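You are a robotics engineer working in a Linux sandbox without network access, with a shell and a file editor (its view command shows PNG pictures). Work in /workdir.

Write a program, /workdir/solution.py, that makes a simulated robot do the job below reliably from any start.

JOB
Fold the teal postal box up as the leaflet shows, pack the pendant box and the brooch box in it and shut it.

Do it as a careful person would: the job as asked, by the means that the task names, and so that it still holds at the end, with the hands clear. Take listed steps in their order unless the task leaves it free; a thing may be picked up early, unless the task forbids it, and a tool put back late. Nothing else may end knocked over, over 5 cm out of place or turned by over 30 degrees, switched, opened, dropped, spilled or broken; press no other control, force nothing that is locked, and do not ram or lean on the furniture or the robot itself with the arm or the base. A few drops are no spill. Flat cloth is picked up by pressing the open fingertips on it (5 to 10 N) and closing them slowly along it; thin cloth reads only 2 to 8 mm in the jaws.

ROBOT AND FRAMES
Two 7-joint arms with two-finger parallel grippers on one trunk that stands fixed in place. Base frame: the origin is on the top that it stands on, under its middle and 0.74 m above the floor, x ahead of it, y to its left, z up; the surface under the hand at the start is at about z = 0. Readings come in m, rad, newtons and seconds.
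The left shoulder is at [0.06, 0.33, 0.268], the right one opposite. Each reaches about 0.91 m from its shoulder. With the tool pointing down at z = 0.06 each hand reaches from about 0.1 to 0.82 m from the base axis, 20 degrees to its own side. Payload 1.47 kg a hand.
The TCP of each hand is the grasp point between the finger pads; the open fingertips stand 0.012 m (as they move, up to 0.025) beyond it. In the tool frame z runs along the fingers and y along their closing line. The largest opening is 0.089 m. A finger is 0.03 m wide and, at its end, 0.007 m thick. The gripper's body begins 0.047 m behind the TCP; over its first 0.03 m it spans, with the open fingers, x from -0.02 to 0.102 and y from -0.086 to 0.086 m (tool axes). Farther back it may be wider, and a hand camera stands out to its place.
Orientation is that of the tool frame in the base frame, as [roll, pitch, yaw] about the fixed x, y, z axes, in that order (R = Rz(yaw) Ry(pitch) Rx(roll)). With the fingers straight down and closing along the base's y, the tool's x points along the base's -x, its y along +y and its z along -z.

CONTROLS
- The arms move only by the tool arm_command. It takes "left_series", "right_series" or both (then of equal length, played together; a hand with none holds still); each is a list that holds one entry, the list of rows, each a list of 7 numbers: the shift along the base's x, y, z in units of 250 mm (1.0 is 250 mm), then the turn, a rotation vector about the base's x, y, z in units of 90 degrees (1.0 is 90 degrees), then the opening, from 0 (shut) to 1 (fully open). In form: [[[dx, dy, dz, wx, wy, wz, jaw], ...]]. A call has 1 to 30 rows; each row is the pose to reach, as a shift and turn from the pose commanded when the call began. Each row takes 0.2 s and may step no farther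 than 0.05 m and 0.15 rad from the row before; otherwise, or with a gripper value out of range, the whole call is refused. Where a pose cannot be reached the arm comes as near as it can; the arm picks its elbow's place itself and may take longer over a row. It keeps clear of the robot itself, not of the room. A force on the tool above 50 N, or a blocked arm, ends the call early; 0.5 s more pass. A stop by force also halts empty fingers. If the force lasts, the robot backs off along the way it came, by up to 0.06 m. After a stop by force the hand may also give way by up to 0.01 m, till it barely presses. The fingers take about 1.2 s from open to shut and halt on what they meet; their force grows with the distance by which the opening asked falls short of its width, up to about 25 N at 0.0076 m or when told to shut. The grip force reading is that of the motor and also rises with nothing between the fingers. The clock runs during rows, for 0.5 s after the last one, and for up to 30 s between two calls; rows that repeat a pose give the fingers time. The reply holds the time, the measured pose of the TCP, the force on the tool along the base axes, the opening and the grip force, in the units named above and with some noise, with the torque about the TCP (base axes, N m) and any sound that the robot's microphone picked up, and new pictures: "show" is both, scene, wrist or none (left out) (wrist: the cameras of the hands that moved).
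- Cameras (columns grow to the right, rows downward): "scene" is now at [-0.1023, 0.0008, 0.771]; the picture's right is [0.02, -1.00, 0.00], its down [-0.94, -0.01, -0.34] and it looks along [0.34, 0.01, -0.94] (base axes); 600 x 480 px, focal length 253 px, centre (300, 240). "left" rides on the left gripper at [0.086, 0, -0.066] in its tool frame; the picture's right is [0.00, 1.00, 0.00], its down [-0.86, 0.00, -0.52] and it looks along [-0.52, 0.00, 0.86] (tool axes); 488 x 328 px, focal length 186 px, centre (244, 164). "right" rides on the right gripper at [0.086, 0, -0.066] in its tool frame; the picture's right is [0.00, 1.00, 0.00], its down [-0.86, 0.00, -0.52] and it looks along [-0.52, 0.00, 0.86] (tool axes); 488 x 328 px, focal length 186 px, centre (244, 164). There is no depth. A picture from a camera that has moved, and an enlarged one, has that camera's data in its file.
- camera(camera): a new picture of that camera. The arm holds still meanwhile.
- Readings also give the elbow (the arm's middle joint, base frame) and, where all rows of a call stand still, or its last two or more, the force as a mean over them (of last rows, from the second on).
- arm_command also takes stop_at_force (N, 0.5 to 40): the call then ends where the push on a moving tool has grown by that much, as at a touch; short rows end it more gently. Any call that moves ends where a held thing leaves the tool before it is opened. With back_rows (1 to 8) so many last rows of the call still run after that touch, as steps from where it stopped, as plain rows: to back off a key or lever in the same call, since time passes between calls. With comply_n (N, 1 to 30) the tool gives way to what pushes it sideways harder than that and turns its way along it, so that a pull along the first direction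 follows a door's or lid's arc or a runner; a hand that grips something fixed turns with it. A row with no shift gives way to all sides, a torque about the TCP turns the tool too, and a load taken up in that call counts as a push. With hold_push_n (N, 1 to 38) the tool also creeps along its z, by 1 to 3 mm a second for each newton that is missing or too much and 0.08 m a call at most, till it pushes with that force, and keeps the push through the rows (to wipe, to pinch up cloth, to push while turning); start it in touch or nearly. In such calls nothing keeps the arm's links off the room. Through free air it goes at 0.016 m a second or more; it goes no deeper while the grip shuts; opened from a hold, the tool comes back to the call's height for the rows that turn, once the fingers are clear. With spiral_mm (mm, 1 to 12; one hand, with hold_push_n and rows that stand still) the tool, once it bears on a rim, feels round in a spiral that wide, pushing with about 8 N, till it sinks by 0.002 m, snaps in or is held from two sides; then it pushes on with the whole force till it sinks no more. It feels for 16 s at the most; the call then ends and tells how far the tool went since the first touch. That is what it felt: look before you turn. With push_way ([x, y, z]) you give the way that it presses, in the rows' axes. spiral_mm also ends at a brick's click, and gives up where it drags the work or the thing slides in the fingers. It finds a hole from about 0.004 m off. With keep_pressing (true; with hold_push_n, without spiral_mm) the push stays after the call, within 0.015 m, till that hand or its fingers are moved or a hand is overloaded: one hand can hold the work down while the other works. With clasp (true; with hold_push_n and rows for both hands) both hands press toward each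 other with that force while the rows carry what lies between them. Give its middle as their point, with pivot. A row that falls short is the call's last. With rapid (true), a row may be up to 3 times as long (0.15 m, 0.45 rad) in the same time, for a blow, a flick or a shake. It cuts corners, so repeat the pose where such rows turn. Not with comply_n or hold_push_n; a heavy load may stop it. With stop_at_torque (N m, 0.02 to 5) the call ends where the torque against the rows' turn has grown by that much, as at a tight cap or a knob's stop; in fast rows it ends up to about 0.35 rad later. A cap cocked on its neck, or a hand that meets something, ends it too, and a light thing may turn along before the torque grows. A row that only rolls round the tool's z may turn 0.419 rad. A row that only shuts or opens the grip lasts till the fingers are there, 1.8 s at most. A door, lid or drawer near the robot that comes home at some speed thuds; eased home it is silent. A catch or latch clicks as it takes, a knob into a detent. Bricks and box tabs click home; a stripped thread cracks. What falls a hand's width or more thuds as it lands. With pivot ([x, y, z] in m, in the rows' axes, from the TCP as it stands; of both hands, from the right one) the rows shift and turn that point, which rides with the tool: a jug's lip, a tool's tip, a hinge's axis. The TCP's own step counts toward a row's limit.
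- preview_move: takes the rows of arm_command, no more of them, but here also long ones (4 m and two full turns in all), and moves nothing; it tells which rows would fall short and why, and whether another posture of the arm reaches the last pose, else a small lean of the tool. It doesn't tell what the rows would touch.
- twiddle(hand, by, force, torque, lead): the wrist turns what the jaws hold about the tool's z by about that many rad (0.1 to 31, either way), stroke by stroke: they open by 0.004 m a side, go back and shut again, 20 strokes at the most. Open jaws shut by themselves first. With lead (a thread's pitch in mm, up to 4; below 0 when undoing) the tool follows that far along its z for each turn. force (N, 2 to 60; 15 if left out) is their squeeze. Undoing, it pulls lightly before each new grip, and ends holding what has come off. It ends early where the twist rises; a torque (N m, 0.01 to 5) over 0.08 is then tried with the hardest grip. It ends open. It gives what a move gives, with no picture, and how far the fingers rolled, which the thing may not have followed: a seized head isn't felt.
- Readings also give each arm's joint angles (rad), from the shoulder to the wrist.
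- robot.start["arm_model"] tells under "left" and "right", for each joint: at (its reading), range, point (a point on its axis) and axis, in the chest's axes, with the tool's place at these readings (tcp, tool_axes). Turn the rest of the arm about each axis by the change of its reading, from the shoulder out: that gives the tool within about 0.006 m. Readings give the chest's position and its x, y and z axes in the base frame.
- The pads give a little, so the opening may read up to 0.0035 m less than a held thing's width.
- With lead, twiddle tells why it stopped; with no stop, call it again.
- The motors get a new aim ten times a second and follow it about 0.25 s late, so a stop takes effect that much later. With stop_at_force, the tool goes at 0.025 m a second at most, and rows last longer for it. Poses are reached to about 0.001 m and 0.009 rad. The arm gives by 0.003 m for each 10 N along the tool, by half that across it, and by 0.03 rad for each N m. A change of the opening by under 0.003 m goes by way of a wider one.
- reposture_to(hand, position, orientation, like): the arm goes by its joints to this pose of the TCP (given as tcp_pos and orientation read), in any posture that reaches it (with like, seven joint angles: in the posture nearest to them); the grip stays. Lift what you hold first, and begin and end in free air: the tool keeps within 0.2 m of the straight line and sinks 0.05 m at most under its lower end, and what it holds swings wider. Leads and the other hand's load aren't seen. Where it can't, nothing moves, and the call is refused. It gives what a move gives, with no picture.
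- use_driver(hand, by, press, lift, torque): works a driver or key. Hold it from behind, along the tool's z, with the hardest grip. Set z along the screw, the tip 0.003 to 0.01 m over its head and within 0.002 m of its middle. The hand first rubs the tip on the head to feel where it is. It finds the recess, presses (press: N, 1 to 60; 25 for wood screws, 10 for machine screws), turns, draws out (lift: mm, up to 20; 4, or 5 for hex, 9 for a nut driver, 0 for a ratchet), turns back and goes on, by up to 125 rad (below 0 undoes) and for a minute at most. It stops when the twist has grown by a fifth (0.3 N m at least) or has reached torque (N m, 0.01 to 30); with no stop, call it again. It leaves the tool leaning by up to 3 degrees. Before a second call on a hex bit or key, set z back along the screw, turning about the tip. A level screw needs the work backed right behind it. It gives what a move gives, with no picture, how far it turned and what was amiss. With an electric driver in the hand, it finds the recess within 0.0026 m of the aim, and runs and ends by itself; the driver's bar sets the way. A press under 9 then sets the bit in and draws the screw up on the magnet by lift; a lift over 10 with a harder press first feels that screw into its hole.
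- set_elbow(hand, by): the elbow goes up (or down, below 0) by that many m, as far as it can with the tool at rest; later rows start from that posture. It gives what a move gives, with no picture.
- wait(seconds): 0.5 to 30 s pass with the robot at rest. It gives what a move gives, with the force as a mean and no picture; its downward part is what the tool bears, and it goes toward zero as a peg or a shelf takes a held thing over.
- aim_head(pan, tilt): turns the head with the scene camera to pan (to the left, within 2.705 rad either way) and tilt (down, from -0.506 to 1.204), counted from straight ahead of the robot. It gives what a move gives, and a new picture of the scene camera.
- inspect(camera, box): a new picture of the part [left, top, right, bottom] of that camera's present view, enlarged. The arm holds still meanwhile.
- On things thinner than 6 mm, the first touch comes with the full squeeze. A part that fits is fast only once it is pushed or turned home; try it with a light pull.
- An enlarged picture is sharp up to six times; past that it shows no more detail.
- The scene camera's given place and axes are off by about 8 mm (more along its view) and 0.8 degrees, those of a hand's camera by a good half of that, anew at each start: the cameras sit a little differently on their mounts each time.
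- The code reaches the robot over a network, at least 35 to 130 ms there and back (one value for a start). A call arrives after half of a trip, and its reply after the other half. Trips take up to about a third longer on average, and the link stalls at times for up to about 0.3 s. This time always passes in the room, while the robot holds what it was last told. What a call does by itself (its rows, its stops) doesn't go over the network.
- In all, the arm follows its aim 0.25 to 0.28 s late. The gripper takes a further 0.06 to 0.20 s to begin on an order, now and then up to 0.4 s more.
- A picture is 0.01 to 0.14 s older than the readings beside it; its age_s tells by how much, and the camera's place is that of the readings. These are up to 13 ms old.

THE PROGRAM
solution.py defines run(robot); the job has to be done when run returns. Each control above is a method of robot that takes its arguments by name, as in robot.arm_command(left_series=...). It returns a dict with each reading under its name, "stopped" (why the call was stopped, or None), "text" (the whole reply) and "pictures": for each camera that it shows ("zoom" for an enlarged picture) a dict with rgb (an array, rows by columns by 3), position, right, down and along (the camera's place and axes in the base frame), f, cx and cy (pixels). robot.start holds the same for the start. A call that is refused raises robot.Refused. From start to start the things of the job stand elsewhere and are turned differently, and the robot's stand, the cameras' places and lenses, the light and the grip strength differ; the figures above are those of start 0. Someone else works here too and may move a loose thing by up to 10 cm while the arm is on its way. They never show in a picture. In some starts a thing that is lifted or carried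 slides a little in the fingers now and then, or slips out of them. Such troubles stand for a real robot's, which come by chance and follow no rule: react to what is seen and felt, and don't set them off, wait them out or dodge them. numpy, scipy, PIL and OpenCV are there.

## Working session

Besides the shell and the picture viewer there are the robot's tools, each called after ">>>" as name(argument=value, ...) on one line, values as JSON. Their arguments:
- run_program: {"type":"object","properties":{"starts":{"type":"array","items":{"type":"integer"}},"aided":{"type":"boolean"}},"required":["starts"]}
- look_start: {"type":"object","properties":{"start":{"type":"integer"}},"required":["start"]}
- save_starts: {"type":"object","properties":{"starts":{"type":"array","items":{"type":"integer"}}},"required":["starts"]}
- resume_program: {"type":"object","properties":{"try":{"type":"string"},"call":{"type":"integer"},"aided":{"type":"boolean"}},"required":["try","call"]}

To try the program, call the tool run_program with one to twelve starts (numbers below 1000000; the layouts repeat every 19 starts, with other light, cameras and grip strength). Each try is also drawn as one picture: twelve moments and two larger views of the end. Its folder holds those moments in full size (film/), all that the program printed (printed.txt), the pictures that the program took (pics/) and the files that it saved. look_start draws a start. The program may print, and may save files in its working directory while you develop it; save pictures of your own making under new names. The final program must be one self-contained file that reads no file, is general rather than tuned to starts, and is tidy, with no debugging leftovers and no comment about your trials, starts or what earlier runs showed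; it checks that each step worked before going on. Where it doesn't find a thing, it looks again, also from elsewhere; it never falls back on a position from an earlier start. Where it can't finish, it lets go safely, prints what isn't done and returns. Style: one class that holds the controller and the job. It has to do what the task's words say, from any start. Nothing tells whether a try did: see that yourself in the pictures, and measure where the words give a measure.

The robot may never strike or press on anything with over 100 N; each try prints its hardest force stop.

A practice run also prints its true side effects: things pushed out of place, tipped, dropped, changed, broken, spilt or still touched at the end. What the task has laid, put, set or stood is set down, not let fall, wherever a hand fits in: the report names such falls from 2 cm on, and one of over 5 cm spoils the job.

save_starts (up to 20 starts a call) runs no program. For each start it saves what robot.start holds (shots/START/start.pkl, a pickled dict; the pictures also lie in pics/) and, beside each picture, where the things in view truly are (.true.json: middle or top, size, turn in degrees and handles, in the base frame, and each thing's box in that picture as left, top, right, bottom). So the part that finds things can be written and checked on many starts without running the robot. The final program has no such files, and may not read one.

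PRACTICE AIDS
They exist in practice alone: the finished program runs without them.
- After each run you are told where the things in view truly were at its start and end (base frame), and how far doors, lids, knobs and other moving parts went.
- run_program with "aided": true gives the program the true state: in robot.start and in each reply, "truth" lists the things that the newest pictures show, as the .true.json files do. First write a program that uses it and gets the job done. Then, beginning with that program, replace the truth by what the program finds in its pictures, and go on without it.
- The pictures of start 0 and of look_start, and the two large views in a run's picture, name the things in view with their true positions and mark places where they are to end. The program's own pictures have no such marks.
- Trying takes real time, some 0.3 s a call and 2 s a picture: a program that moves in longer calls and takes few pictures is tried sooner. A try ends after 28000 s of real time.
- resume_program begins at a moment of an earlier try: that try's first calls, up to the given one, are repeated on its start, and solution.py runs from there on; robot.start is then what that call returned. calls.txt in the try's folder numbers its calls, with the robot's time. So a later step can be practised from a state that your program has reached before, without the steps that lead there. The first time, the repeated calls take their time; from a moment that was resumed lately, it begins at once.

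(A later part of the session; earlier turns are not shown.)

>>> run_program(starts=[20,22,29,30,31,32,35,36,37,40,43,44], aided=true)

```text
start 20: the program ran to its end; ended at 1195 s after 718 calls; force stops 0; side effects: none; picture: runs/082_start20/film.png
truly, at the start (base frame, m): teal postal box middle [0.222, 0.034, 0.002], turned 86.0 degrees; pendant box middle [0.046, -0.183, 0.009], turned -55.0 degrees; teal postal box inside top [0.22, 0.034, 0.003], turned 86.0 degrees; brooch box middle [0.26, 0.249, 0.009], turned 34.0 degrees; teal postal box left front ear middle [0.304, -0.081, 0.002], turned to -0.0 degrees (shut 90.0, open 0.0); teal postal box inner wall middle [0.36, 0.025, 0.002], turned to -0.0 degrees (shut 90.0, open 0.0); teal postal box wall top middle [0.334, 0.026, 0.002], turned to -0.0 degrees (shut 90.0, open 0.0); teal postal box front wall middle [0.308, 0.028, 0.002], turned to -0.0 degrees (shut 90.0, open 0.0); teal postal box left side middle [0.214, -0.075, 0.002], turned to 0.0 degrees (shut 90.0, open 0.0); teal postal box right front ear middle [0.318, 0.137, 0.002], turned to -0.0 degrees (shut 90.0, open 0.0); teal postal box left back ear middle [0.129, -0.069, 0.002], turned to 0.0 degrees (shut 90.0, open 0.0); teal postal box right side middle [0.229, 0.143, 0.002], turned to 0.0 degrees (shut 90.0, open 0.0); teal postal box back wall middle [0.135, 0.04, 0.002], turned to -0.0 degrees (shut 90.0, open 0.0)
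truly, at the end (base frame, m): teal postal box middle [0.299, 0.064, 0.002], turned 178.0 degrees; teal postal box inside top [0.299, 0.062, 0.003], turned 178.0 degrees; teal postal box wall top middle [0.302, 0.125, 0.047], turned to 82.5 degrees (shut 90.0, open 0.0); teal postal box left lid wing middle [0.38, 0.056, 0.029], turned to 92.0 degrees (shut 90.0, open 0.0); teal postal box left side middle [0.386, 0.061, 0.024], turned to 89.6 degrees (shut 90.0, open 0.0); teal postal box lid middle [0.299, 0.057, 0.045], turned to 94.0 degrees (shut 90.0, open 0.0); teal postal box back wall middle [0.297, -0.001, 0.024], turned to 87.3 degrees (shut 90.0, open 0.0); teal postal box front wall middle [0.302, 0.128, 0.024], turned to 89.4 degrees (shut 90.0, open 0.0); teal postal box inner wall middle [0.301, 0.121, 0.025], turned to 96.5 degrees (shut 90.0, open 0.0); teal postal box right side middle [0.213, 0.067, 0.024], turned to 89.4 degrees (shut 90.0, open 0.0)
truly, parts that move: teal postal box left front ear turns from 90 (shut) to 0 (open) degrees: -0 at the start, -9.4 to 159.5 on the way, 89.6 at the end; teal postal box inner wall turns from 90 (shut) to 0 (open) degrees: -0 at the start, -1.4 to 108.2 on the way, 96.5 at the end; teal postal box wall top turns from 90 (shut) to 0 (open) degrees: -0 at the start, -0 to 109.5 on the way, 82.5 at the end; teal postal box front wall turns from 90 (shut) to 0 (open) degrees: -0 at the start, -0.1 to 90.6 on the way, 89.4 at the end; teal postal box left side turns from 90 (shut) to 0 (open) degrees: 0 at the start, 0 to 139 on the way, 89.6 at the end; teal postal box right front ear turns from 90 (shut) to 0 (open) degrees: -0 at the start, -10.7 to 159.8 on the way, 89.6 at the end; teal postal box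 left back ear turns from 90 (shut) to 0 (open) degrees: 0 at the start, -9.4 to 168.4 on the way, 89.4 at the end; teal postal box right side turns from 90 (shut) to 0 (open) degrees: 0 at the start, 0 to 139.5 on the way, 89.4 at the end
   STOP 339 stopped in row 5 (left hand): the force on the tool changed by as much [-0.3, -0.8, 0.2] [-0.8, -1.4, 5.6]
  setback: the left hand was stopped: stopped in row 5 (left hand): the force on the tool changed by as much as was asked; the commanded pose now lies on the row's line, as far along as the tool got
   STOP 697 stopped in row 9 (right hand): the force on the tool changed by as muc [-3.5, 2.1, 20.5] [1.1, 2.7, 1.4]
The postal box is folded, packed and shut.

start 22: the program ran to its end; ended at 1273 s after 732 calls; force stops 0; side effects: none; picture: runs/082_start22/film.png
truly, at the start (base frame, m): teal postal box middle [0.236, 0.256, 0.002], turned -149.0 degrees; pendant box middle [0.47, 0.318, 0.009], turned 102.0 degrees; teal postal box inside top [0.236, 0.255, 0.003], turned -149.0 degrees; brooch box middle [0.077, 0.084, 0.009], turned 82.0 degrees; postal box leaflet middle [0.498, -0.056, 0.133], turned -149.0 degrees; teal postal box lid flap middle [0.36, 0.045, 0.002], turned to 0.0 degrees (shut 90.0, open 0.0); teal postal box lid middle [0.321, 0.111, 0.002], turned to -0.0 degrees (shut 90.0, open 0.0); teal postal box left lid wing middle [0.407, 0.159, 0.002], turned to 0.0 degrees (shut 90.0, open 0.0); teal postal box right lid wing middle [0.238, 0.059, 0.002], turned to 0.0 degrees (shut 90.0, open 0.0); teal postal box back wall middle [0.28, 0.181, 0.002], turned to -0.0 degrees (shut 90.0, open 0.0); teal postal box left back ear middle [0.373, 0.237, 0.002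], turned to 0.0 degrees (shut 90.0, open 0.0); teal postal box left front ear middle [0.284, 0.388, 0.002], turned to -0.0 degrees (shut 90.0, open 0.0); teal postal box right back ear middle [0.186, 0.126, 0.002], turned to 0.0 degrees (shut 90.0, open 0.0); teal postal box left side middle [0.33, 0.312, 0.002], turned to 0.0 degrees (shut 90.0, open 0.0); teal postal box right side middle [0.142, 0.201, 0.002], turned to 0.0 degrees (shut 90.0, open 0.0); teal postal box wall top middle [0.178, 0.353, 0.002], turned to -0.0 degrees (shut 90.0, open 0.0)
truly, at the end (base frame, m): teal postal box middle [0.267, 0.229, 0.002], turned 172.0 degrees; teal postal box inside top [0.267, 0.228, 0.003], turned 172.0 degrees; teal postal box wall top middle [0.275, 0.29, 0.047], turned to 82.2 degrees (shut 90.0, open 0.0); teal postal box lid middle [0.266, 0.222, 0.045], turned to 94.3 degrees (shut 90.0, open 0.0); teal postal box inner wall middle [0.275, 0.286, 0.025], turned to 96.8 degrees (shut 90.0, open 0.0); teal postal box front wall middle [0.276, 0.293, 0.024], turned to 89.4 degrees (shut 90.0, open 0.0); teal postal box left side middle [0.353, 0.217, 0.024], turned to 89.5 degrees (shut 90.0, open 0.0); teal postal box back wall middle [0.258, 0.165, 0.024], turned to 87.3 degrees (shut 90.0, open 0.0); teal postal box right side middle [0.181, 0.242, 0.024], turned to 89.6 degrees (shut 90.0, open 0.0); postal box leaflet middle [0.498, -0.056, 0.133], turned -149.0 degrees
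truly, parts that move: teal postal box lid flap turns from 90 (shut) to 0 (open) degrees: 0 at the start, 0 to 95.4 on the way, 85.3 at the end; teal postal box lid turns from 90 (shut) to 0 (open) degrees: -0 at the start, -1.2 to 94.3 on the way, 94.3 at the end; teal postal box left lid wing turns from 90 (shut) to 0 (open) degrees: 0 at the start, 0 to 170.4 on the way, 94.6 at the end; teal postal box right lid wing turns from 90 (shut) to 0 (open) degrees: 0 at the start, 0 to 170.5 on the way, 94.2 at the end; teal postal box back wall turns from 90 (shut) to 0 (open) degrees: -0 at the start, -0.2 to 90.6 on the way, 87.3 at the end; teal postal box left back ear turns from 90 (shut) to 0 (open) degrees: 0 at the start, -4.7 to 168.2 on the way, 89.4 at the end; teal postal box left front ear turns from 90 (shut) to 0 (open) degrees: -0 at the start, -4.7 to 161.7 on the way, 89.6 at the end; teal postal box right back ear turns from 90 (shut) to 0 (open) degrees: 0 at the start, -3.1 to 164.8 on the way, 89.4 at the end
   STOP 60 out of reach, approached as far as the arm can: row 19 (row 19: the ar [0.3, 0.4, 0.5] [-0.6, -0.2, -0.3]
   ! 60 right hand out of reach, approached as far as the arm can: row 19 (row 19: the arm would meet the other arm; short by 0.
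  setback: the right hand was stopped: out of reach, approached as far as the arm can: row 19 (row 19: the arm would meet the other arm; short by 0.015 m and 0.035 rad)
  setback: no hand can take the brooch box where it is to go
  setback: no hand can take the brooch box where it is to go
The postal box is folded, packed and shut.

start 29: the program ran to its end; ended at 1309 s after 721 calls; force stops 0; side effects: none; picture: runs/082_start29/film.png
truly, at the start (base frame, m): teal postal box middle [0.179, -0.018, 0.002], turned 76.0 degrees; pendant box middle [0.135, -0.214, 0.009], turned -114.0 degrees; teal postal box inside top [0.177, -0.017, 0.003], turned 76.0 degrees; brooch box middle [0.196, 0.263, 0.009], turned 97.0 degrees; teal postal box inner wall middle [0.313, -0.05, 0.002], turned to -0.0 degrees (shut 90.0, open 0.0); teal postal box wall top middle [0.288, -0.044, 0.002], turned to -0.0 degrees (shut 90.0, open 0.0); teal postal box left front ear middle [0.24, -0.145, 0.002], turned to -0.0 degrees (shut 90.0, open 0.0); teal postal box right front ear middle [0.291, 0.067, 0.002], turned to -0.0 degrees (shut 90.0, open 0.0); teal postal box front wall middle [0.263, -0.038, 0.002], turned to -0.0 degrees (shut 90.0, open 0.0); teal postal box right side middle [0.204, 0.088, 0.002], turned to 0.0 degrees (shut 90.0, open 0.0); teal postal box left side middle [0.153, -0.124, 0.002], turned to 0.0 degrees (shut 90.0, open 0.0); teal postal box right back ear middle [0.121, 0.108, 0.002], turned to 0.0 degrees (shut 90.0, open 0.0)
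truly, at the end (base frame, m): teal postal box middle [0.256, -0.169, 0.002], turned 27.0 degrees; teal postal box inside top [0.256, -0.167, 0.003], turned 27.0 degrees; teal postal box wall top middle [0.284, -0.223, 0.047], turned to 82.0 degrees (shut 90.0, open 0.0); teal postal box front wall middle [0.286, -0.226, 0.024], turned to 89.4 degrees (shut 90.0, open 0.0); teal postal box inner wall middle [0.283, -0.22, 0.025], turned to 97.0 degrees (shut 90.0, open 0.0); teal postal box lid flap middle [0.281, -0.216, 0.025], turned to 85.2 degrees (shut 90.0, open 0.0); teal postal box lid middle [0.253, -0.162, 0.045], turned to 94.4 degrees (shut 90.0, open 0.0); teal postal box right lid wing middle [0.326, -0.127, 0.028], turned to 94.3 degrees (shut 90.0, open 0.0); teal postal box right side middle [0.333, -0.129, 0.024], turned to 89.7 degrees (shut 90.0, open 0.0); teal postal box left side middle [0.179, -0.209, 0.024], turned to 89.5 degrees (shut 90.0, open 0.0); teal postal box back wall middle [0.226, -0.111, 0.024], turned to 87.3 degrees (shut 90.0, open 0.0)
truly, parts that move: teal postal box inner wall turns from 90 (shut) to 0 (open) degrees: -0 at the start, -0 to 108.3 on the way, 97 at the end; teal postal box wall top turns from 90 (shut) to 0 (open) degrees: -0 at the start, -0 to 96.8 on the way, 82 at the end; teal postal box left front ear turns from 90 (shut) to 0 (open) degrees: -0 at the start, -5.3 to 157.5 on the way, 89.6 at the end; teal postal box right front ear turns from 90 (shut) to 0 (open) degrees: -0 at the start, -8.9 to 160.9 on the way, 89.6 at the end; teal postal box front wall turns from 90 (shut) to 0 (open) degrees: -0 at the start, -0 to 90.6 on the way, 89.4 at the end; teal postal box right side turns from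 90 (shut) to 0 (open) degrees: 0 at the start, 0 to 138.7 on the way, 89.7 at the end; teal postal box left side turns from 90 (shut) to 0 (open) degrees: 0 at the start, 0 to 137 on the way, 89.5 at the end; teal postal box right back ear turns from 90 (shut) to 0 (open) degrees: 0 at the start, -8.9 to 170.8 on the way, 89.4 at the end
The postal box is folded, packed and shut.

start 30: the program ran to its end; ended at 1416 s after 809 calls; force stops 0; side effects: none; picture: runs/082_start30/film.png
truly, at the start (base frame, m): teal postal box middle [0.256, 0.156, 0.002], turned -14.0 degrees; pendant box middle [0.187, -0.265, 0.009], turned 161.0 degrees; teal postal box inside top [0.257, 0.158, 0.003], turned -14.0 degrees; brooch box middle [0.012, 0.202, 0.009], turned 109.0 degrees; teal postal box right front ear middle [0.34, 0.043, 0.002], turned to -0.0 degrees (shut 90.0, open 0.0); teal postal box right side middle [0.362, 0.129, 0.002], turned to -0.0 degrees (shut 90.0, open 0.0); teal postal box right back ear middle [0.383, 0.213, 0.002], turned to 0.0 degrees (shut 90.0, open 0.0); teal postal box lid flap middle [0.318, 0.394, 0.002], turned to 0.0 degrees (shut 90.0, open 0.0); teal postal box front wall middle [0.235, 0.072, 0.002], turned to -0.0 degrees (shut 90.0, open 0.0); teal postal box wall top middle [0.228, 0.047, 0.002], turned to -0.0 degrees (shut 90.0, open 0.0); teal postal box inner wall middle [0.222, 0.022, 0.002], turned to -0.0 degrees (shut 90.0, open 0.0); teal postal box right lid wing middle [0.395, 0.297, 0.002], turned to 0.0 degrees (shut 90.0, open 0.0); teal postal box lid middle [0.298, 0.319, 0.002], turned to -0.0 degrees (shut 90.0, open 0.0); teal postal box back wall middle [0.278, 0.24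, 0.002], turned to -0.0 degrees (shut 90.0, open 0.0); teal postal box left lid wing middle [0.204, 0.346, 0.002], turned to 0.0 degrees (shut 90.0, open 0.0); teal postal box left front ear middle [0.129, 0.097, 0.002], turned to -0.0 degrees (shut 90.0, open 0.0)
truly, at the end (base frame, m): teal postal box middle [0.286, -0.084, 0.002], turned -86.0 degrees; teal postal box inside top [0.287, -0.084, 0.003], turned -86.0 degrees; teal postal box right lid wing middle [0.296, -0.165, 0.029], turned to 93.8 degrees (shut 90.0, open 0.0); teal postal box right side middle [0.292, -0.171, 0.024], turned to 89.6 degrees (shut 90.0, open 0.0); teal postal box lid middle [0.293, -0.084, 0.045], turned to 93.9 degrees (shut 90.0, open 0.0); teal postal box wall top middle [0.225, -0.089, 0.047], turned to 82.0 degrees (shut 90.0, open 0.0); teal postal box back wall middle [0.351, -0.08, 0.024], turned to 87.3 degrees (shut 90.0, open 0.0); teal postal box lid flap middle [0.233, -0.088, 0.026], turned to 85.6 degrees (shut 90.0, open 0.0); teal postal box inner wall middle [0.229, -0.088, 0.025], turned to 97.0 degrees (shut 90.0, open 0.0); teal postal box front wall middle [0.222, -0.089, 0.024], turned to 89.4 degrees (shut 90.0, open 0.0); teal postal box left side middle [0.28, 0.002, 0.024], turned to 89.4 degrees (shut 90.0, open 0.0)
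truly, parts that move: teal postal box right front ear turns from 90 (shut) to 0 (open) degrees: -0 at the start, -6.9 to 159.8 on the way, 89.6 at the end; teal postal box right side turns from 90 (shut) to 0 (open) degrees: -0 at the start, -0 to 137.8 on the way, 89.6 at the end; teal postal box right back ear turns from 90 (shut) to 0 (open) degrees: 0 at the start, -6.9 to 165.9 on the way, 89.4 at the end; teal postal box lid flap turns from 90 (shut) to 0 (open) degrees: 0 at the start, 0 to 97.1 on the way, 85.6 at the end; teal postal box front wall turns from 90 (shut) to 0 (open) degrees: -0 at the start, -0 to 90.6 on the way, 89.4 at the end; teal postal box wall top turns from 90 (shut) to 0 (open) degrees: -0 at the start, -0 to 97.6 on the way, 82 at the end; teal postal box inner wall turns from 90 (shut) to 0 (open) degrees: -0 at the start, -0 to 108.6 on the way, 97 at the end; teal postal box right lid wing turns from 90 (shut) to 0 (open) degrees: 0 at the start, 0 to 170.1 on the way, 93.8 at the end
  setback: the place for the brooch box has changed
   ! 712 heard: thud
  setback: the left hand was stopped: stopped in row 15 (left hand): the held thing left the tool; the commanded pose is now the measured one
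The postal box is folded, packed and shut.

start 31: the program ran to its end; ended at 1235 s after 730 calls; force stops 0; side effects: none; picture: runs/082_start31/film.png
truly, at the start (base frame, m): teal postal box middle [0.191, -0.025, 0.002], turned 78.0 degrees; pendant box middle [0.259, -0.233, 0.009], turned -169.0 degrees; teal postal box inside top [0.19, -0.025, 0.003], turned 78.0 degrees; brooch box middle [0.243, 0.183, 0.009], turned 29.0 degrees; teal postal box left front ear middle [0.257, -0.15, 0.002], turned to -0.0 degrees (shut 90.0, open 0.0); teal postal box right front ear middle [0.301, 0.064, 0.002], turned to -0.0 degrees (shut 90.0, open 0.0); teal postal box inner wall middle [0.327, -0.053, 0.002], turned to -0.0 degrees (shut 90.0, open 0.0); teal postal box wall top middle [0.302, -0.048, 0.002], turned to -0.0 degrees (shut 90.0, open 0.0); teal postal box front wall middle [0.276, -0.043, 0.002], turned to -0.0 degrees (shut 90.0, open 0.0); teal postal box right side middle [0.213, 0.082, 0.002], turned to 0.0 degrees (shut 90.0, open 0.0); teal postal box left side middle [0.169, -0.132, 0.002], turned to 0.0 degrees (shut 90.0, open 0.0); teal postal box right back ear middle [0.129, 0.099, 0.002], turned to 0.0 degrees (shut 90.0, open 0.0); teal postal box left back ear middle [0.085, -0.115, 0.002], turned to 0.0 degrees (shut 90.0, open 0.0)
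truly, at the end (base frame, m): teal postal box middle [0.307, -0.031, 0.002], turned 8.0 degrees; teal postal box inside top [0.306, -0.029, 0.003], turned 8.0 degrees; teal postal box wall top middle [0.315, -0.092, 0.047], turned to 83.3 degrees (shut 90.0, open 0.0); teal postal box front wall middle [0.315, -0.095, 0.024], turned to 89.4 degrees (shut 90.0, open 0.0); teal postal box inner wall middle [0.315, -0.088, 0.025], turned to 95.7 degrees (shut 90.0, open 0.0); teal postal box lid flap middle [0.314, -0.084, 0.024], turned to 85.4 degrees (shut 90.0, open 0.0); teal postal box lid middle [0.306, -0.025, 0.044], turned to 94.3 degrees (shut 90.0, open 0.0); teal postal box back wall middle [0.298, 0.033, 0.024], turned to 87.8 degrees (shut 90.0, open 0.0); teal postal box left side middle [0.221, -0.043, 0.024], turned to 89.5 degrees (shut 90.0, open 0.0); teal postal box right lid wing middle [0.386, -0.015, 0.028], turned to 94.2 degrees (shut 90.0, open 0.0); teal postal box right side middle [0.392, -0.019, 0.024], turned to 89.8 degrees (shut 90.0, open 0.0)
truly, parts that move: teal postal box left front ear turns from 90 (shut) to 0 (open) degrees: -0 at the start, -6.6 to 161.5 on the way, 89.6 at the end; teal postal box right front ear turns from 90 (shut) to 0 (open) degrees: -0 at the start, -7.5 to 159.2 on the way, 89.6 at the end; teal postal box inner wall turns from 90 (shut) to 0 (open) degrees: -0 at the start, -0 to 108.5 on the way, 95.7 at the end; teal postal box wall top turns from 90 (shut) to 0 (open) degrees: -0 at the start, -0 to 98.6 on the way, 83.3 at the end; teal postal box front wall turns from 90 (shut) to 0 (open) degrees: -0 at the start, -0 to 90.6 on the way, 89.4 at the end; teal postal box right side turns from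 90 (shut) to 0 (open) degrees: 0 at the start, 0 to 138 on the way, 89.8 at the end; teal postal box left side turns from 90 (shut) to 0 (open) degrees: 0 at the start, 0 to 137.6 on the way, 89.5 at the end; teal postal box right back ear turns from 90 (shut) to 0 (open) degrees: 0 at the start, -7.5 to 166.6 on the way, 89.5 at the end
   STOP 711 stopped in row 10 (left hand): the force on the tool changed by as muc [-0.1, -1.5, 1.0] [-2.8, -3.3, 21.8]
The postal box is folded, packed and shut.

start 32: the program ran to its end; ended at 1265 s after 695 calls; force stops 0; side effects: none; picture: runs/082_start32/film.png
truly, at the start (base frame, m): teal postal box middle [0.193, -0.014, 0.002], turned 117.0 degrees; pendant box middle [0.266, -0.277, 0.009], turned 63.0 degrees; teal postal box inside top [0.192, -0.015, 0.003], turned 117.0 degrees; brooch box middle [0.085, 0.215, 0.009], turned -108.0 degrees; teal postal box inner wall middle [0.317, 0.048, 0.002], turned to -0.0 degrees (shut 90.0, open 0.0); teal postal box wall top middle [0.294, 0.036, 0.002], turned to -0.0 degrees (shut 90.0, open 0.0); teal postal box left front ear middle [0.322, -0.072, 0.002], turned to -0.0 degrees (shut 90.0, open 0.0); teal postal box front wall middle [0.271, 0.025, 0.002], turned to -0.0 degrees (shut 90.0, open 0.0); teal postal box right front ear middle [0.224, 0.123, 0.002], turned to -0.0 degrees (shut 90.0, open 0.0); teal postal box left side middle [0.242, -0.112, 0.002], turned to 0.0 degrees (shut 90.0, open 0.0); teal postal box left back ear middle [0.165, -0.15, 0.002], turned to 0.0 degrees (shut 90.0, open 0.0); teal postal box right side middle [0.144, 0.083, 0.002], turned to 0.0 degrees (shut 90.0, open 0.0); teal postal box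 left lid wing middle [0.085, -0.179, 0.002], turned to 0.0 degrees (shut 90.0, open 0.0); teal postal box back wall middle [0.116, -0.053, 0.002], turned to -0.0 degrees (shut 90.0, open 0.0)
truly, at the end (base frame, m): teal postal box middle [0.271, 0.011, 0.002], turned 177.0 degrees; teal postal box inside top [0.271, 0.009, 0.003], turned 177.0 degrees; teal postal box wall top middle [0.274, 0.072, 0.047], turned to 82.0 degrees (shut 90.0, open 0.0); teal postal box front wall middle [0.274, 0.075, 0.024], turned to 89.4 degrees (shut 90.0, open 0.0); teal postal box inner wall middle [0.274, 0.068, 0.025], turned to 97.1 degrees (shut 90.0, open 0.0); teal postal box back wall middle [0.268, -0.054, 0.024], turned to 87.4 degrees (shut 90.0, open 0.0); teal postal box lid middle [0.271, 0.004, 0.044], turned to 95.1 degrees (shut 90.0, open 0.0); teal postal box left side middle [0.358, 0.007, 0.024], turned to 89.7 degrees (shut 90.0, open 0.0); teal postal box left lid wing middle [0.351, 0.002, 0.027], turned to 95.0 degrees (shut 90.0, open 0.0); teal postal box right side middle [0.185, 0.015, 0.024], turned to 89.7 degrees (shut 90.0, open 0.0)
truly, parts that move: teal postal box inner wall turns from 90 (shut) to 0 (open) degrees: -0 at the start, -0 to 108.2 on the way, 97.1 at the end; teal postal box wall top turns from 90 (shut) to 0 (open) degrees: -0 at the start, -0 to 97.5 on the way, 82 at the end; teal postal box left front ear turns from 90 (shut) to 0 (open) degrees: -0 at the start, -6.3 to 158.1 on the way, 89.6 at the end; teal postal box front wall turns from 90 (shut) to 0 (open) degrees: -0 at the start, -0 to 90.5 on the way, 89.4 at the end; teal postal box right front ear turns from 90 (shut) to 0 (open) degrees: -0 at the start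, -4.6 to 160.2 on the way, 89.6 at the end; teal postal box left side turns from 90 (shut) to 0 (open) degrees: 0 at the start, 0 to 137.5 on the way, 89.7 at the end; teal postal box left back ear turns from 90 (shut) to 0 (open) degrees: 0 at the start, -6.3 to 168.6 on the way, 89.4 at the end; teal postal box right side turns from 90 (shut) to 0 (open) degrees: 0 at the start, 0 to 136.7 on the way, 89.7 at the end
   STOP 674 stopped in row 8 (right hand): the force on the tool changed by as muc [-2.4, 4.0, 22.3] [-0.4, 2.8, 2.0]
The postal box is folded, packed and shut.

start 35: the program ran to its end; ended at 1192 s after 673 calls; force stops 0; side effects: none; picture: runs/082_start35/film.png
truly, at the start (base frame, m): teal postal box middle [0.16, 0.007, 0.002], turned -86.0 degrees; pendant box middle [0.159, 0.235, 0.009], turned 171.0 degrees; teal postal box inside top [0.161, 0.008, 0.003], turned -86.0 degrees; brooch box middle [0.346, -0.213, 0.009], turned 143.0 degrees; postal box leaflet middle [0.549, 0.012, 0.133], turned -100.0 degrees; teal postal box right lid wing middle [0.337, -0.079, 0.002], turned to 0.0 degrees (shut 90.0, open 0.0); teal postal box right back ear middle [0.253, -0.095, 0.002], turned to 0.0 degrees (shut 90.0, open 0.0); teal postal box lid middle [0.327, 0.02, 0.002], turned to -0.0 degrees (shut 90.0, open 0.0); teal postal box lid flap middle [0.404, 0.025, 0.002], turned to 0.0 degrees (shut 90.0, open 0.0); teal postal box left lid wing middle [0.323, 0.118, 0.002], turned to 0.0 degrees (shut 90.0, open 0.0); teal postal box back wall middle [0.246, 0.014, 0.002], turned to -0.0 degrees (shut 90.0, open 0.0); teal postal box right side middle [0.167, -0.101, 0.002], turned to 0.0 degrees (shut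 90.0, open 0.0); teal postal box left back ear middle [0.238, 0.122, 0.002], turned to 0.0 degrees (shut 90.0, open 0.0); teal postal box left side middle [0.152, 0.116, 0.002], turned to 0.0 degrees (shut 90.0, open 0.0); teal postal box right front ear middle [0.078, -0.108, 0.002], turned to -0.0 degrees (shut 90.0, open 0.0); teal postal box front wall middle [0.073, 0.001, 0.002], turned to -0.0 degrees (shut 90.0, open 0.0)
truly, at the end (base frame, m): teal postal box inside top [0.259, -0.236, 0.003], turned 17.0 degrees; teal postal box wall top middle [0.277, -0.296, 0.047], turned to 82.5 degrees (shut 90.0, open 0.0); teal postal box lid middle [0.258, -0.231, 0.045], turned to 94.3 degrees (shut 90.0, open 0.0); teal postal box inner wall middle [0.276, -0.293, 0.025], turned to 96.5 degrees (shut 90.0, open 0.0); teal postal box lid flap middle [0.275, -0.288, 0.025], turned to 85.3 degrees (shut 90.0, open 0.0); teal postal box front wall middle [0.278, -0.3, 0.024], turned to 89.4 degrees (shut 90.0, open 0.0); teal postal box right lid wing middle [0.336, -0.21, 0.028], turned to 95.1 degrees (shut 90.0, open 0.0); teal postal box right side middle [0.343, -0.213, 0.024], turned to 89.5 degrees (shut 90.0, open 0.0); teal postal box back wall middle [0.241, -0.175, 0.024], turned to 87.3 degrees (shut 90.0, open 0.0); teal postal box left side middle [0.177, -0.263, 0.024], turned to 89.5 degrees (shut 90.0, open 0.0); postal box leaflet middle [0.549, 0.012, 0.133], turned -100.0 degrees
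truly, parts that move: teal postal box right lid wing turns from 90 (shut) to 0 (open) degrees: 0 at the start, 0 to 170.2 on the way, 95.1 at the end; teal postal box right back ear turns from 90 (shut) to 0 (open) degrees: 0 at the start, -2.2 to 166.5 on the way, 89.4 at the end; teal postal box lid turns from 90 (shut) to 0 (open) degrees: -0 at the start, -0.1 to 94.3 on the way, 94.3 at the end; teal postal box lid flap turns from 90 (shut) to 0 (open) degrees: 0 at the start, 0 to 96.8 on the way, 85.3 at the end; teal postal box left lid wing turns from 90 (shut) to 0 (open) degrees: 0 at the start, 0 to 170.5 on the way, 94.8 at the end; teal postal box back wall turns from 90 (shut) to 0 (open) degrees: -0 at the start, -0.4 to 90.6 on the way, 87.3 at the end; teal postal box right side turns from 90 (shut) to 0 (open) degrees: 0 at the start, 0 to 135.4 on the way, 89.5 at the end; teal postal box left back ear turns from 90 (shut) to 0 (open) degrees: 0 at the start, -7.8 to 167.2 on the way, 89.4 at the end
The postal box is folded, packed and shut.

start 36: the program ran to its end; ended at 1417 s after 821 calls; force stops 0; side effects: none; picture: runs/082_start36/film.png
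truly, at the start (base frame, m): teal postal box middle [0.237, 0.085, 0.002], turned 86.0 degrees; pendant box middle [0.043, -0.206, 0.009], turned 168.0 degrees; teal postal box inside top [0.235, 0.086, 0.003], turned 86.0 degrees; brooch box middle [0.2, 0.361, 0.009], turned 67.0 degrees; teal postal box inner wall middle [0.375, 0.077, 0.002], turned to -0.0 degrees (shut 90.0, open 0.0); teal postal box wall top middle [0.349, 0.078, 0.002], turned to -0.0 degrees (shut 90.0, open 0.0); teal postal box left front ear middle [0.319, -0.029, 0.002], turned to -0.0 degrees (shut 90.0, open 0.0); teal postal box front wall middle [0.323, 0.08, 0.002], turned to -0.0 degrees (shut 90.0, open 0.0); teal postal box right front ear middle [0.333, 0.189, 0.002], turned to -0.0 degrees (shut 90.0, open 0.0); teal postal box left side middle [0.23, -0.024, 0.002], turned to 0.0 degrees (shut 90.0, open 0.0); teal postal box right side middle [0.243, 0.194, 0.002], turned to 0.0 degrees (shut 90.0, open 0.0)
truly, at the end (base frame, m): teal postal box middle [0.291, 0.183, 0.002], turned 167.0 degrees; teal postal box inside top [0.291, 0.182, 0.003], turned 167.0 degrees; teal postal box wall top middle [0.305, 0.243, 0.047], turned to 82.7 degrees (shut 90.0, open 0.0); teal postal box lid middle [0.289, 0.177, 0.045], turned to 94.3 degrees (shut 90.0, open 0.0); teal postal box inner wall middle [0.304, 0.239, 0.025], turned to 96.3 degrees (shut 90.0, open 0.0); teal postal box front wall middle [0.306, 0.246, 0.024], turned to 89.4 degrees (shut 90.0, open 0.0); teal postal box left lid wing middle [0.368, 0.16, 0.028], turned to 95.2 degrees (shut 90.0, open 0.0); teal postal box left side middle [0.375, 0.164, 0.024], turned to 89.5 degrees (shut 90.0, open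 0.0); teal postal box right side middle [0.207, 0.203, 0.024], turned to 89.7 degrees (shut 90.0, open 0.0); teal postal box back wall middle [0.276, 0.12, 0.024], turned to 87.3 degrees (shut 90.0, open 0.0)
truly, parts that move: teal postal box inner wall turns from 90 (shut) to 0 (open) degrees: -0 at the start, -0 to 108.1 on the way, 96.3 at the end; teal postal box wall top turns from 90 (shut) to 0 (open) degrees: -0 at the start, -0 to 98.3 on the way, 82.7 at the end; teal postal box left front ear turns from 90 (shut) to 0 (open) degrees: -0 at the start, -6.3 to 160.4 on the way, 89.6 at the end; teal postal box front wall turns from 90 (shut) to 0 (open) degrees: -0 at the start, -0 to 90.6 on the way, 89.4 at the end; teal postal box right front ear turns from 90 (shut) to 0 (open) degrees: -0 at the start, -7.8 to 159.1 on the way, 89.6 at the end; teal postal box left side turns from 90 (shut) to 0 (open) degrees: 0 at the start, 0 to 137.5 on the way, 89.5 at the end; teal postal box right side turns from 90 (shut) to 0 (open) degrees: 0 at the start, 0 to 138.2 on the way, 89.7 at the end; teal postal box right back ear turns from 90 (shut) to 0 (open) degrees: 0 at the start, -7.8 to 164.5 on the way, 89.4 at the end
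  setback: no hand can take the pendant box where it is to go
  setback: no hand can take the pendant box where it is to go
The postal box is folded, packed and shut.

start 37: the program ran to its end; ended at 1091 s after 653 calls; force stops 0; side effects: none; picture: runs/082_start37/film.png
truly, at the start (base frame, m): teal postal box middle [0.188, -0.045, 0.002], turned 101.0 degrees; pendant box middle [0.24, -0.261, 0.009], turned -153.0 degrees; teal postal box inside top [0.186, -0.045, 0.003], turned 101.0 degrees; brooch box middle [0.301, 0.28, 0.009], turned 22.0 degrees; teal postal box left front ear middle [0.297, -0.135, 0.002], turned to -0.0 degrees (shut 90.0, open 0.0); teal postal box left side middle [0.209, -0.152, 0.002], turned to 0.0 degrees (shut 90.0, open 0.0); teal postal box inner wall middle [0.324, -0.018, 0.002], turned to -0.0 degrees (shut 90.0, open 0.0); teal postal box right front ear middle [0.255, 0.079, 0.002], turned to -0.0 degrees (shut 90.0, open 0.0); teal postal box wall top middle [0.299, -0.023, 0.002], turned to -0.0 degrees (shut 90.0, open 0.0); teal postal box front wall middle [0.273, -0.028, 0.002], turned to -0.0 degrees (shut 90.0, open 0.0); teal postal box right side middle [0.167, 0.062, 0.002], turned to 0.0 degrees (shut 90.0, open 0.0); teal postal box left back ear middle [0.125, -0.169, 0.002], turned to 0.0 degrees (shut 90.0, open 0.0); teal postal box right back ear middle [0.082, 0.045, 0.002], turned to 0.0 degrees (shut 90.0, open 0.0); teal postal box back wall middle [0.103, -0.062, 0.002], turned to -0.0 degrees (shut 90.0, open 0.0)
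truly, at the end (base frame, m): teal postal box middle [0.322, 0.107, 0.002], turned -180.0 degrees; teal postal box inside top [0.322, 0.105, 0.003], turned -180.0 degrees; teal postal box wall top middle [0.322, 0.168, 0.047], turned to 86.4 degrees (shut 90.0, open 0.0); teal postal box front wall middle [0.322, 0.171, 0.024], turned to 89.4 degrees (shut 90.0, open 0.0); teal postal box inner wall middle [0.322, 0.164, 0.025], turned to 92.7 degrees (shut 90.0, open 0.0); teal postal box lid middle [0.322, 0.1, 0.045], turned to 94.6 degrees (shut 90.0, open 0.0); teal postal box left side middle [0.409, 0.107, 0.024], turned to 89.5 degrees (shut 90.0, open 0.0); teal postal box right side middle [0.236, 0.107, 0.024], turned to 89.6 degrees (shut 90.0, open 0.0); teal postal box back wall middle [0.323, 0.042, 0.024], turned to 87.3 degrees (shut 90.0, open 0.0)
truly, parts that move: teal postal box left front ear turns from 90 (shut) to 0 (open) degrees: -0 at the start, -10.2 to 158.7 on the way, 89.6 at the end; teal postal box left side turns from 90 (shut) to 0 (open) degrees: 0 at the start, 0 to 139.3 on the way, 89.5 at the end; teal postal box inner wall turns from 90 (shut) to 0 (open) degrees: -0 at the start, -0 to 108.3 on the way, 92.7 at the end; teal postal box right front ear turns from 90 (shut) to 0 (open) degrees: -0 at the start, -5.5 to 157.8 on the way, 89.6 at the end; teal postal box wall top turns from 90 (shut) to 0 (open) degrees: -0 at the start, -0 to 97.5 on the way, 86.4 at the end; teal postal box front wall turns from 90 (shut) to 0 (open) degrees: -0 at the start, -0 to 90.6 on the way, 89.4 at the end; teal postal box right side turns from 90 (shut) to 0 (open) degrees: 0 at the start, 0 to 137.1 on the way, 89.6 at the end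; teal postal box left back ear turns from 90 (shut) to 0 (open) degrees: 0 at the start, -10.2 to 168.3 on the way, 89.4 at the end
The postal box is folded, packed and shut.

start 40: the program ran to its end; ended at 1365 s after 799 calls; force stops 0; side effects: none; picture: runs/082_start40/film.png
truly, at the start (base frame, m): teal postal box middle [0.146, 0.003, 0.002], turned -87.0 degrees; pendant box middle [0.139, 0.24, 0.009], turned -75.0 degrees; teal postal box inside top [0.147, 0.003, 0.003], turned -87.0 degrees; brooch box middle [0.175, -0.277, 0.009], turned 39.0 degrees; postal box leaflet middle [0.547, -0.033, 0.133], turned -76.0 degrees; teal postal box right lid wing middle [0.321, -0.087, 0.002], turned to 0.0 degrees (shut 90.0, open 0.0); teal postal box right back ear middle [0.237, -0.101, 0.002], turned to 0.0 degrees (shut 90.0, open 0.0); teal postal box left lid wing middle [0.311, 0.11, 0.002], turned to 0.0 degrees (shut 90.0, open 0.0); teal postal box lid flap middle [0.391, 0.016, 0.002], turned to 0.0 degrees (shut 90.0, open 0.0); teal postal box lid middle [0.314, 0.012, 0.002], turned to -0.0 degrees (shut 90.0, open 0.0); teal postal box left back ear middle [0.226, 0.116, 0.002], turned to 0.0 degrees (shut 90.0, open 0.0); teal postal box back wall middle [0.232, 0.008, 0.002], turned to -0.0 degrees (shut 90.0, open 0.0); teal postal box right side middle [0.151, -0.106, 0.002], turned to 0.0 degrees (shut 90.0, open 0.0); teal postal box left side middle [0.14, 0.112, 0.002], turned to 0.0 degrees (shut 90.0, open 0.0)
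truly, at the end (base frame, m): teal postal box inside top [0.275, 0.214, 0.003], turned 169.0 degrees; teal postal box wall top middle [0.287, 0.276, 0.047], turned to 82.8 degrees (shut 90.0, open 0.0); teal postal box lid middle [0.274, 0.209, 0.045], turned to 94.4 degrees (shut 90.0, open 0.0); teal postal box inner wall middle [0.287, 0.272, 0.025], turned to 96.3 degrees (shut 90.0, open 0.0); teal postal box front wall middle [0.288, 0.279, 0.024], turned to 89.4 degrees (shut 90.0, open 0.0); teal postal box left side middle [0.36, 0.199, 0.024], turned to 89.6 degrees (shut 90.0, open 0.0); teal postal box right side middle [0.19, 0.233, 0.024], turned to 89.5 degrees (shut 90.0, open 0.0); teal postal box back wall middle [0.263, 0.152, 0.024], turned to 87.3 degrees (shut 90.0, open 0.0); postal box leaflet middle [0.549, -0.144, 0.133], turned -74.0 degrees
truly, parts that move: teal postal box right lid wing turns from 90 (shut) to 0 (open) degrees: 0 at the start, 0 to 170.9 on the way, 94.2 at the end; teal postal box right back ear turns from 90 (shut) to 0 (open) degrees: 0 at the start, -8.6 to 167.6 on the way, 89.4 at the end; teal postal box left lid wing turns from 90 (shut) to 0 (open) degrees: 0 at the start, 0 to 171.1 on the way, 94.3 at the end; teal postal box lid flap turns from 90 (shut) to 0 (open) degrees: 0 at the start, 0 to 98.3 on the way, 85.1 at the end; teal postal box lid turns from 90 (shut) to 0 (open) degrees: -0 at the start, -0.6 to 94.4 on the way, 94.4 at the end; teal postal box left back ear turns from 90 (shut) to 0 (open) degrees: 0 at the start, -9.7 to 169.9 on the way, 89.4 at the end; teal postal box back wall turns from 90 (shut) to 0 (open) degrees: -0 at the start, -0.3 to 90.6 on the way, 87.3 at the end; teal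 postal box right side turns from 90 (shut) to 0 (open) degrees: 0 at the start, 0 to 138.6 on the way, 89.5 at the end
The postal box is folded, packed and shut.

start 43: the program ran to its end; ended at 1286 s after 719 calls; force stops 0; side effects: none; picture: runs/082_start43/film.png
truly, at the start (base frame, m): teal postal box middle [0.14, 0.089, 0.002], turned -80.0 degrees; pendant box middle [0.26, 0.307, 0.009], turned -58.0 degrees; teal postal box inside top [0.142, 0.089, 0.003], turned -80.0 degrees; brooch box middle [0.055, -0.207, 0.009], turned 90.0 degrees; postal box leaflet middle [0.537, 0.116, 0.133], turned -83.0 degrees; teal postal box right lid wing middle [0.326, 0.021, 0.002], turned to 0.0 degrees (shut 90.0, open 0.0); teal postal box lid flap middle [0.382, 0.131, 0.002], turned to 0.0 degrees (shut 90.0, open 0.0); teal postal box lid middle [0.306, 0.118, 0.002], turned to -0.0 degrees (shut 90.0, open 0.0); teal postal box right back ear middle [0.244, -0.003, 0.002], turned to 0.0 degrees (shut 90.0, open 0.0); teal postal box back wall middle [0.226, 0.104, 0.002], turned to -0.0 degrees (shut 90.0, open 0.0); teal postal box left lid wing middle [0.292, 0.216, 0.002], turned to 0.0 degrees (shut 90.0, open 0.0); teal postal box right side middle [0.159, -0.018, 0.002], turned to 0.0 degrees (shut 90.0, open 0.0); teal postal box left back ear middle [0.207, 0.211, 0.002], turned to 0.0 degrees (shut 90.0, open 0.0); teal postal box left side middle [0.122, 0.197, 0.002], turned to 0.0 degrees (shut 90.0, open 0.0); teal postal box right front ear middle [0.071, -0.034, 0.002], turned to -0.0 degrees (shut 90.0, open 0.0); teal postal box front wall middle [0.055, 0.074, 0.002], turned to -0.0 degrees (shut 90.0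, open 0.0)
truly, at the end (base frame, m): teal postal box middle [0.24, -0.039, 0.002], turned -115.0 degrees; teal postal box inside top [0.242, -0.039, 0.003], turned -115.0 degrees; postal box leaflet middle [0.537, 0.116, 0.133], turned -83.0 degrees; teal postal box right lid wing middle [0.21, -0.114, 0.027], turned to 93.6 degrees (shut 90.0, open 0.0); teal postal box right side middle [0.203, -0.117, 0.024], turned to 89.4 degrees (shut 90.0, open 0.0); teal postal box back wall middle [0.299, -0.066, 0.024], turned to 88.2 degrees (shut 90.0, open 0.0); teal postal box lid middle [0.246, -0.041, 0.044], turned to 94.1 degrees (shut 90.0, open 0.0); teal postal box left side middle [0.277, 0.04, 0.024], turned to 89.9 degrees (shut 90.0, open 0.0); teal postal box wall top middle [0.185, -0.013, 0.047], turned to 81.9 degrees (shut 90.0, open 0.0); teal postal box inner wall middle [0.188, -0.014, 0.025], turned to 97.1 degrees (shut 90.0, open 0.0); teal postal box front wall middle [0.182, -0.011, 0.024], turned to 89.4 degrees (shut 90.0, open 0.0)
truly, parts that move: teal postal box right lid wing turns from 90 (shut) to 0 (open) degrees: 0 at the start, 0 to 170.8 on the way, 93.6 at the end; teal postal box lid flap turns from 90 (shut) to 0 (open) degrees: 0 at the start, 0 to 100.8 on the way, 85.7 at the end; teal postal box lid turns from 90 (shut) to 0 (open) degrees: -0 at the start, -0.3 to 94.1 on the way, 94.1 at the end; teal postal box right back ear turns from 90 (shut) to 0 (open) degrees: 0 at the start, -9.9 to 169.8 on the way, 89.6 at the end; teal postal box back wall turns from 90 (shut) to 0 (open) degrees: -0 at the start, -0.8 to 90.6 on the way, 88.2 at the end; teal postal box left lid wing turns from 90 (shut) to 0 (open)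 degrees: 0 at the start, 0 to 170.3 on the way, 94 at the end; teal postal box right side turns from 90 (shut) to 0 (open) degrees: 0 at the start, 0 to 139.2 on the way, 89.4 at the end; teal postal box left back ear turns from 90 (shut) to 0 (open) degrees: 0 at the start, -4.9 to 167.6 on the way, 89.6 at the end
   STOP 699 stopped in row 8 (right hand): the force on the tool changed by as muc [-3.0, 3.5, 19.5] [-1.5, -0.4, 1.1]
The postal box is folded, packed and shut.

start 44: the program ran to its end; ended at 1281 s after 735 calls; force stops 0; side effects: none; picture: runs/082_start44/film.png
truly, at the start (base frame, m): teal postal box middle [0.257, 0.312, 0.002], turned -145.0 degrees; pendant box middle [0.481, 0.516, 0.009], turned 93.0 degrees; teal postal box inside top [0.258, 0.311, 0.003], turned -145.0 degrees; brooch box middle [0.203, 0.004, 0.009], turned 125.0 degrees; postal box leaflet middle [0.499, 0.026, 0.133], turned -144.0 degrees; teal postal box left front ear middle [0.295, 0.448, 0.002], turned to -0.0 degrees (shut 90.0, open 0.0); teal postal box left side middle [0.347, 0.375, 0.002], turned to 0.0 degrees (shut 90.0, open 0.0); teal postal box lid flap middle [0.398, 0.112, 0.002], turned to 0.0 degrees (shut 90.0, open 0.0); teal postal box left back ear middle [0.396, 0.304, 0.002], turned to 0.0 degrees (shut 90.0, open 0.0); teal postal box right lid wing middle [0.275, 0.116, 0.002], turned to 0.0 degrees (shut 90.0, open 0.0); teal postal box lid middle [0.354, 0.175, 0.002], turned to -0.0 degrees (shut 90.0, open 0.0); teal postal box front wall middle [0.207, 0.383, 0.002], turned to -0.0 degrees (shut 90.0, open 0.0); teal postal box left lid wing middle [0.436, 0.229, 0.002], turned to 0.0 degrees (shut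 90.0, open 0.0); teal postal box back wall middle [0.307, 0.241, 0.002], turned to -0.0 degrees (shut 90.0, open 0.0); teal postal box right back ear middle [0.218, 0.179, 0.002], turned to 0.0 degrees (shut 90.0, open 0.0); teal postal box right front ear middle [0.117, 0.323, 0.002], turned to -0.0 degrees (shut 90.0, open 0.0)
truly, at the end (base frame, m): teal postal box middle [0.43, 0.317, 0.002], turned -67.0 degrees; teal postal box wall top middle [0.374, 0.293, 0.047], turned to 82.0 degrees (shut 90.0, open 0.0); teal postal box front wall middle [0.371, 0.292, 0.024], turned to 89.4 degrees (shut 90.0, open 0.0); teal postal box inner wall middle [0.378, 0.294, 0.025], turned to 97.0 degrees (shut 90.0, open 0.0); teal postal box lid flap middle [0.382, 0.296, 0.026], turned to 85.6 degrees (shut 90.0, open 0.0); teal postal box lid middle [0.437, 0.32, 0.045], turned to 94.0 degrees (shut 90.0, open 0.0); teal postal box right side middle [0.464, 0.237, 0.024], turned to 89.4 degrees (shut 90.0, open 0.0); teal postal box left lid wing middle [0.403, 0.393, 0.028], turned to 93.8 degrees (shut 90.0, open 0.0); teal postal box left side middle [0.396, 0.396, 0.024], turned to 89.6 degrees (shut 90.0, open 0.0); teal postal box back wall middle [0.49, 0.342, 0.024], turned to 87.3 degrees (shut 90.0, open 0.0); postal box leaflet middle [0.499, 0.026, 0.133], turned -144.0 degrees
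truly, parts that move: teal postal box left front ear turns from 90 (shut) to 0 (open) degrees: -0 at the start, -6.1 to 156.8 on the way, 89.6 at the end; teal postal box left side turns from 90 (shut) to 0 (open) degrees: 0 at the start, 0 to 137.4 on the way, 89.6 at the end; teal postal box lid flap turns from 90 (shut) to 0 (open) degrees: 0 at the start, 0 to 100.1 on the way, 85.6 at the end; teal postal box left back ear turns from 90 (shut) to 0 (open) degrees: 0 at the start, -6.1 to 168 on the way, 89.4 at the end; teal postal box right lid wing turns from 90 (shut) to 0 (open) degrees: 0 at the start, 0 to 169.9 on the way, 93.3 at the end; teal postal box lid turns from 90 (shut) to 0 (open) degrees: -0 at the start, -0.3 to 94.1 on the way, 94 at the end; teal postal box front wall turns from 90 (shut) to 0 (open) degrees: -0 at the start, -0 to 90.6 on the way, 89.4 at the end; teal postal box left lid wing turns from 90 (shut) to 0 (open) degrees: 0 at the start, 0 to 169.4 on the way, 93.8 at the end
   STOP 40 stopped in row 20 (left hand): the force on the tool changed by as muc [-0.5, 1.1, 2.1] [0.3, 0.7, -0.6]
  setback: the left hand was stopped: stopped in row 20 (left hand): the force on the tool changed by as much as was asked; the commanded pose now lies on the row's line, as far along as the tool got
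   STOP 717 stopped in row 8 (left hand): the force on the tool changed by as much [-1.9, -1.5, 0.9] [-2.4, -5.4, 20.2]
The postal box is folded, packed and shut.
```

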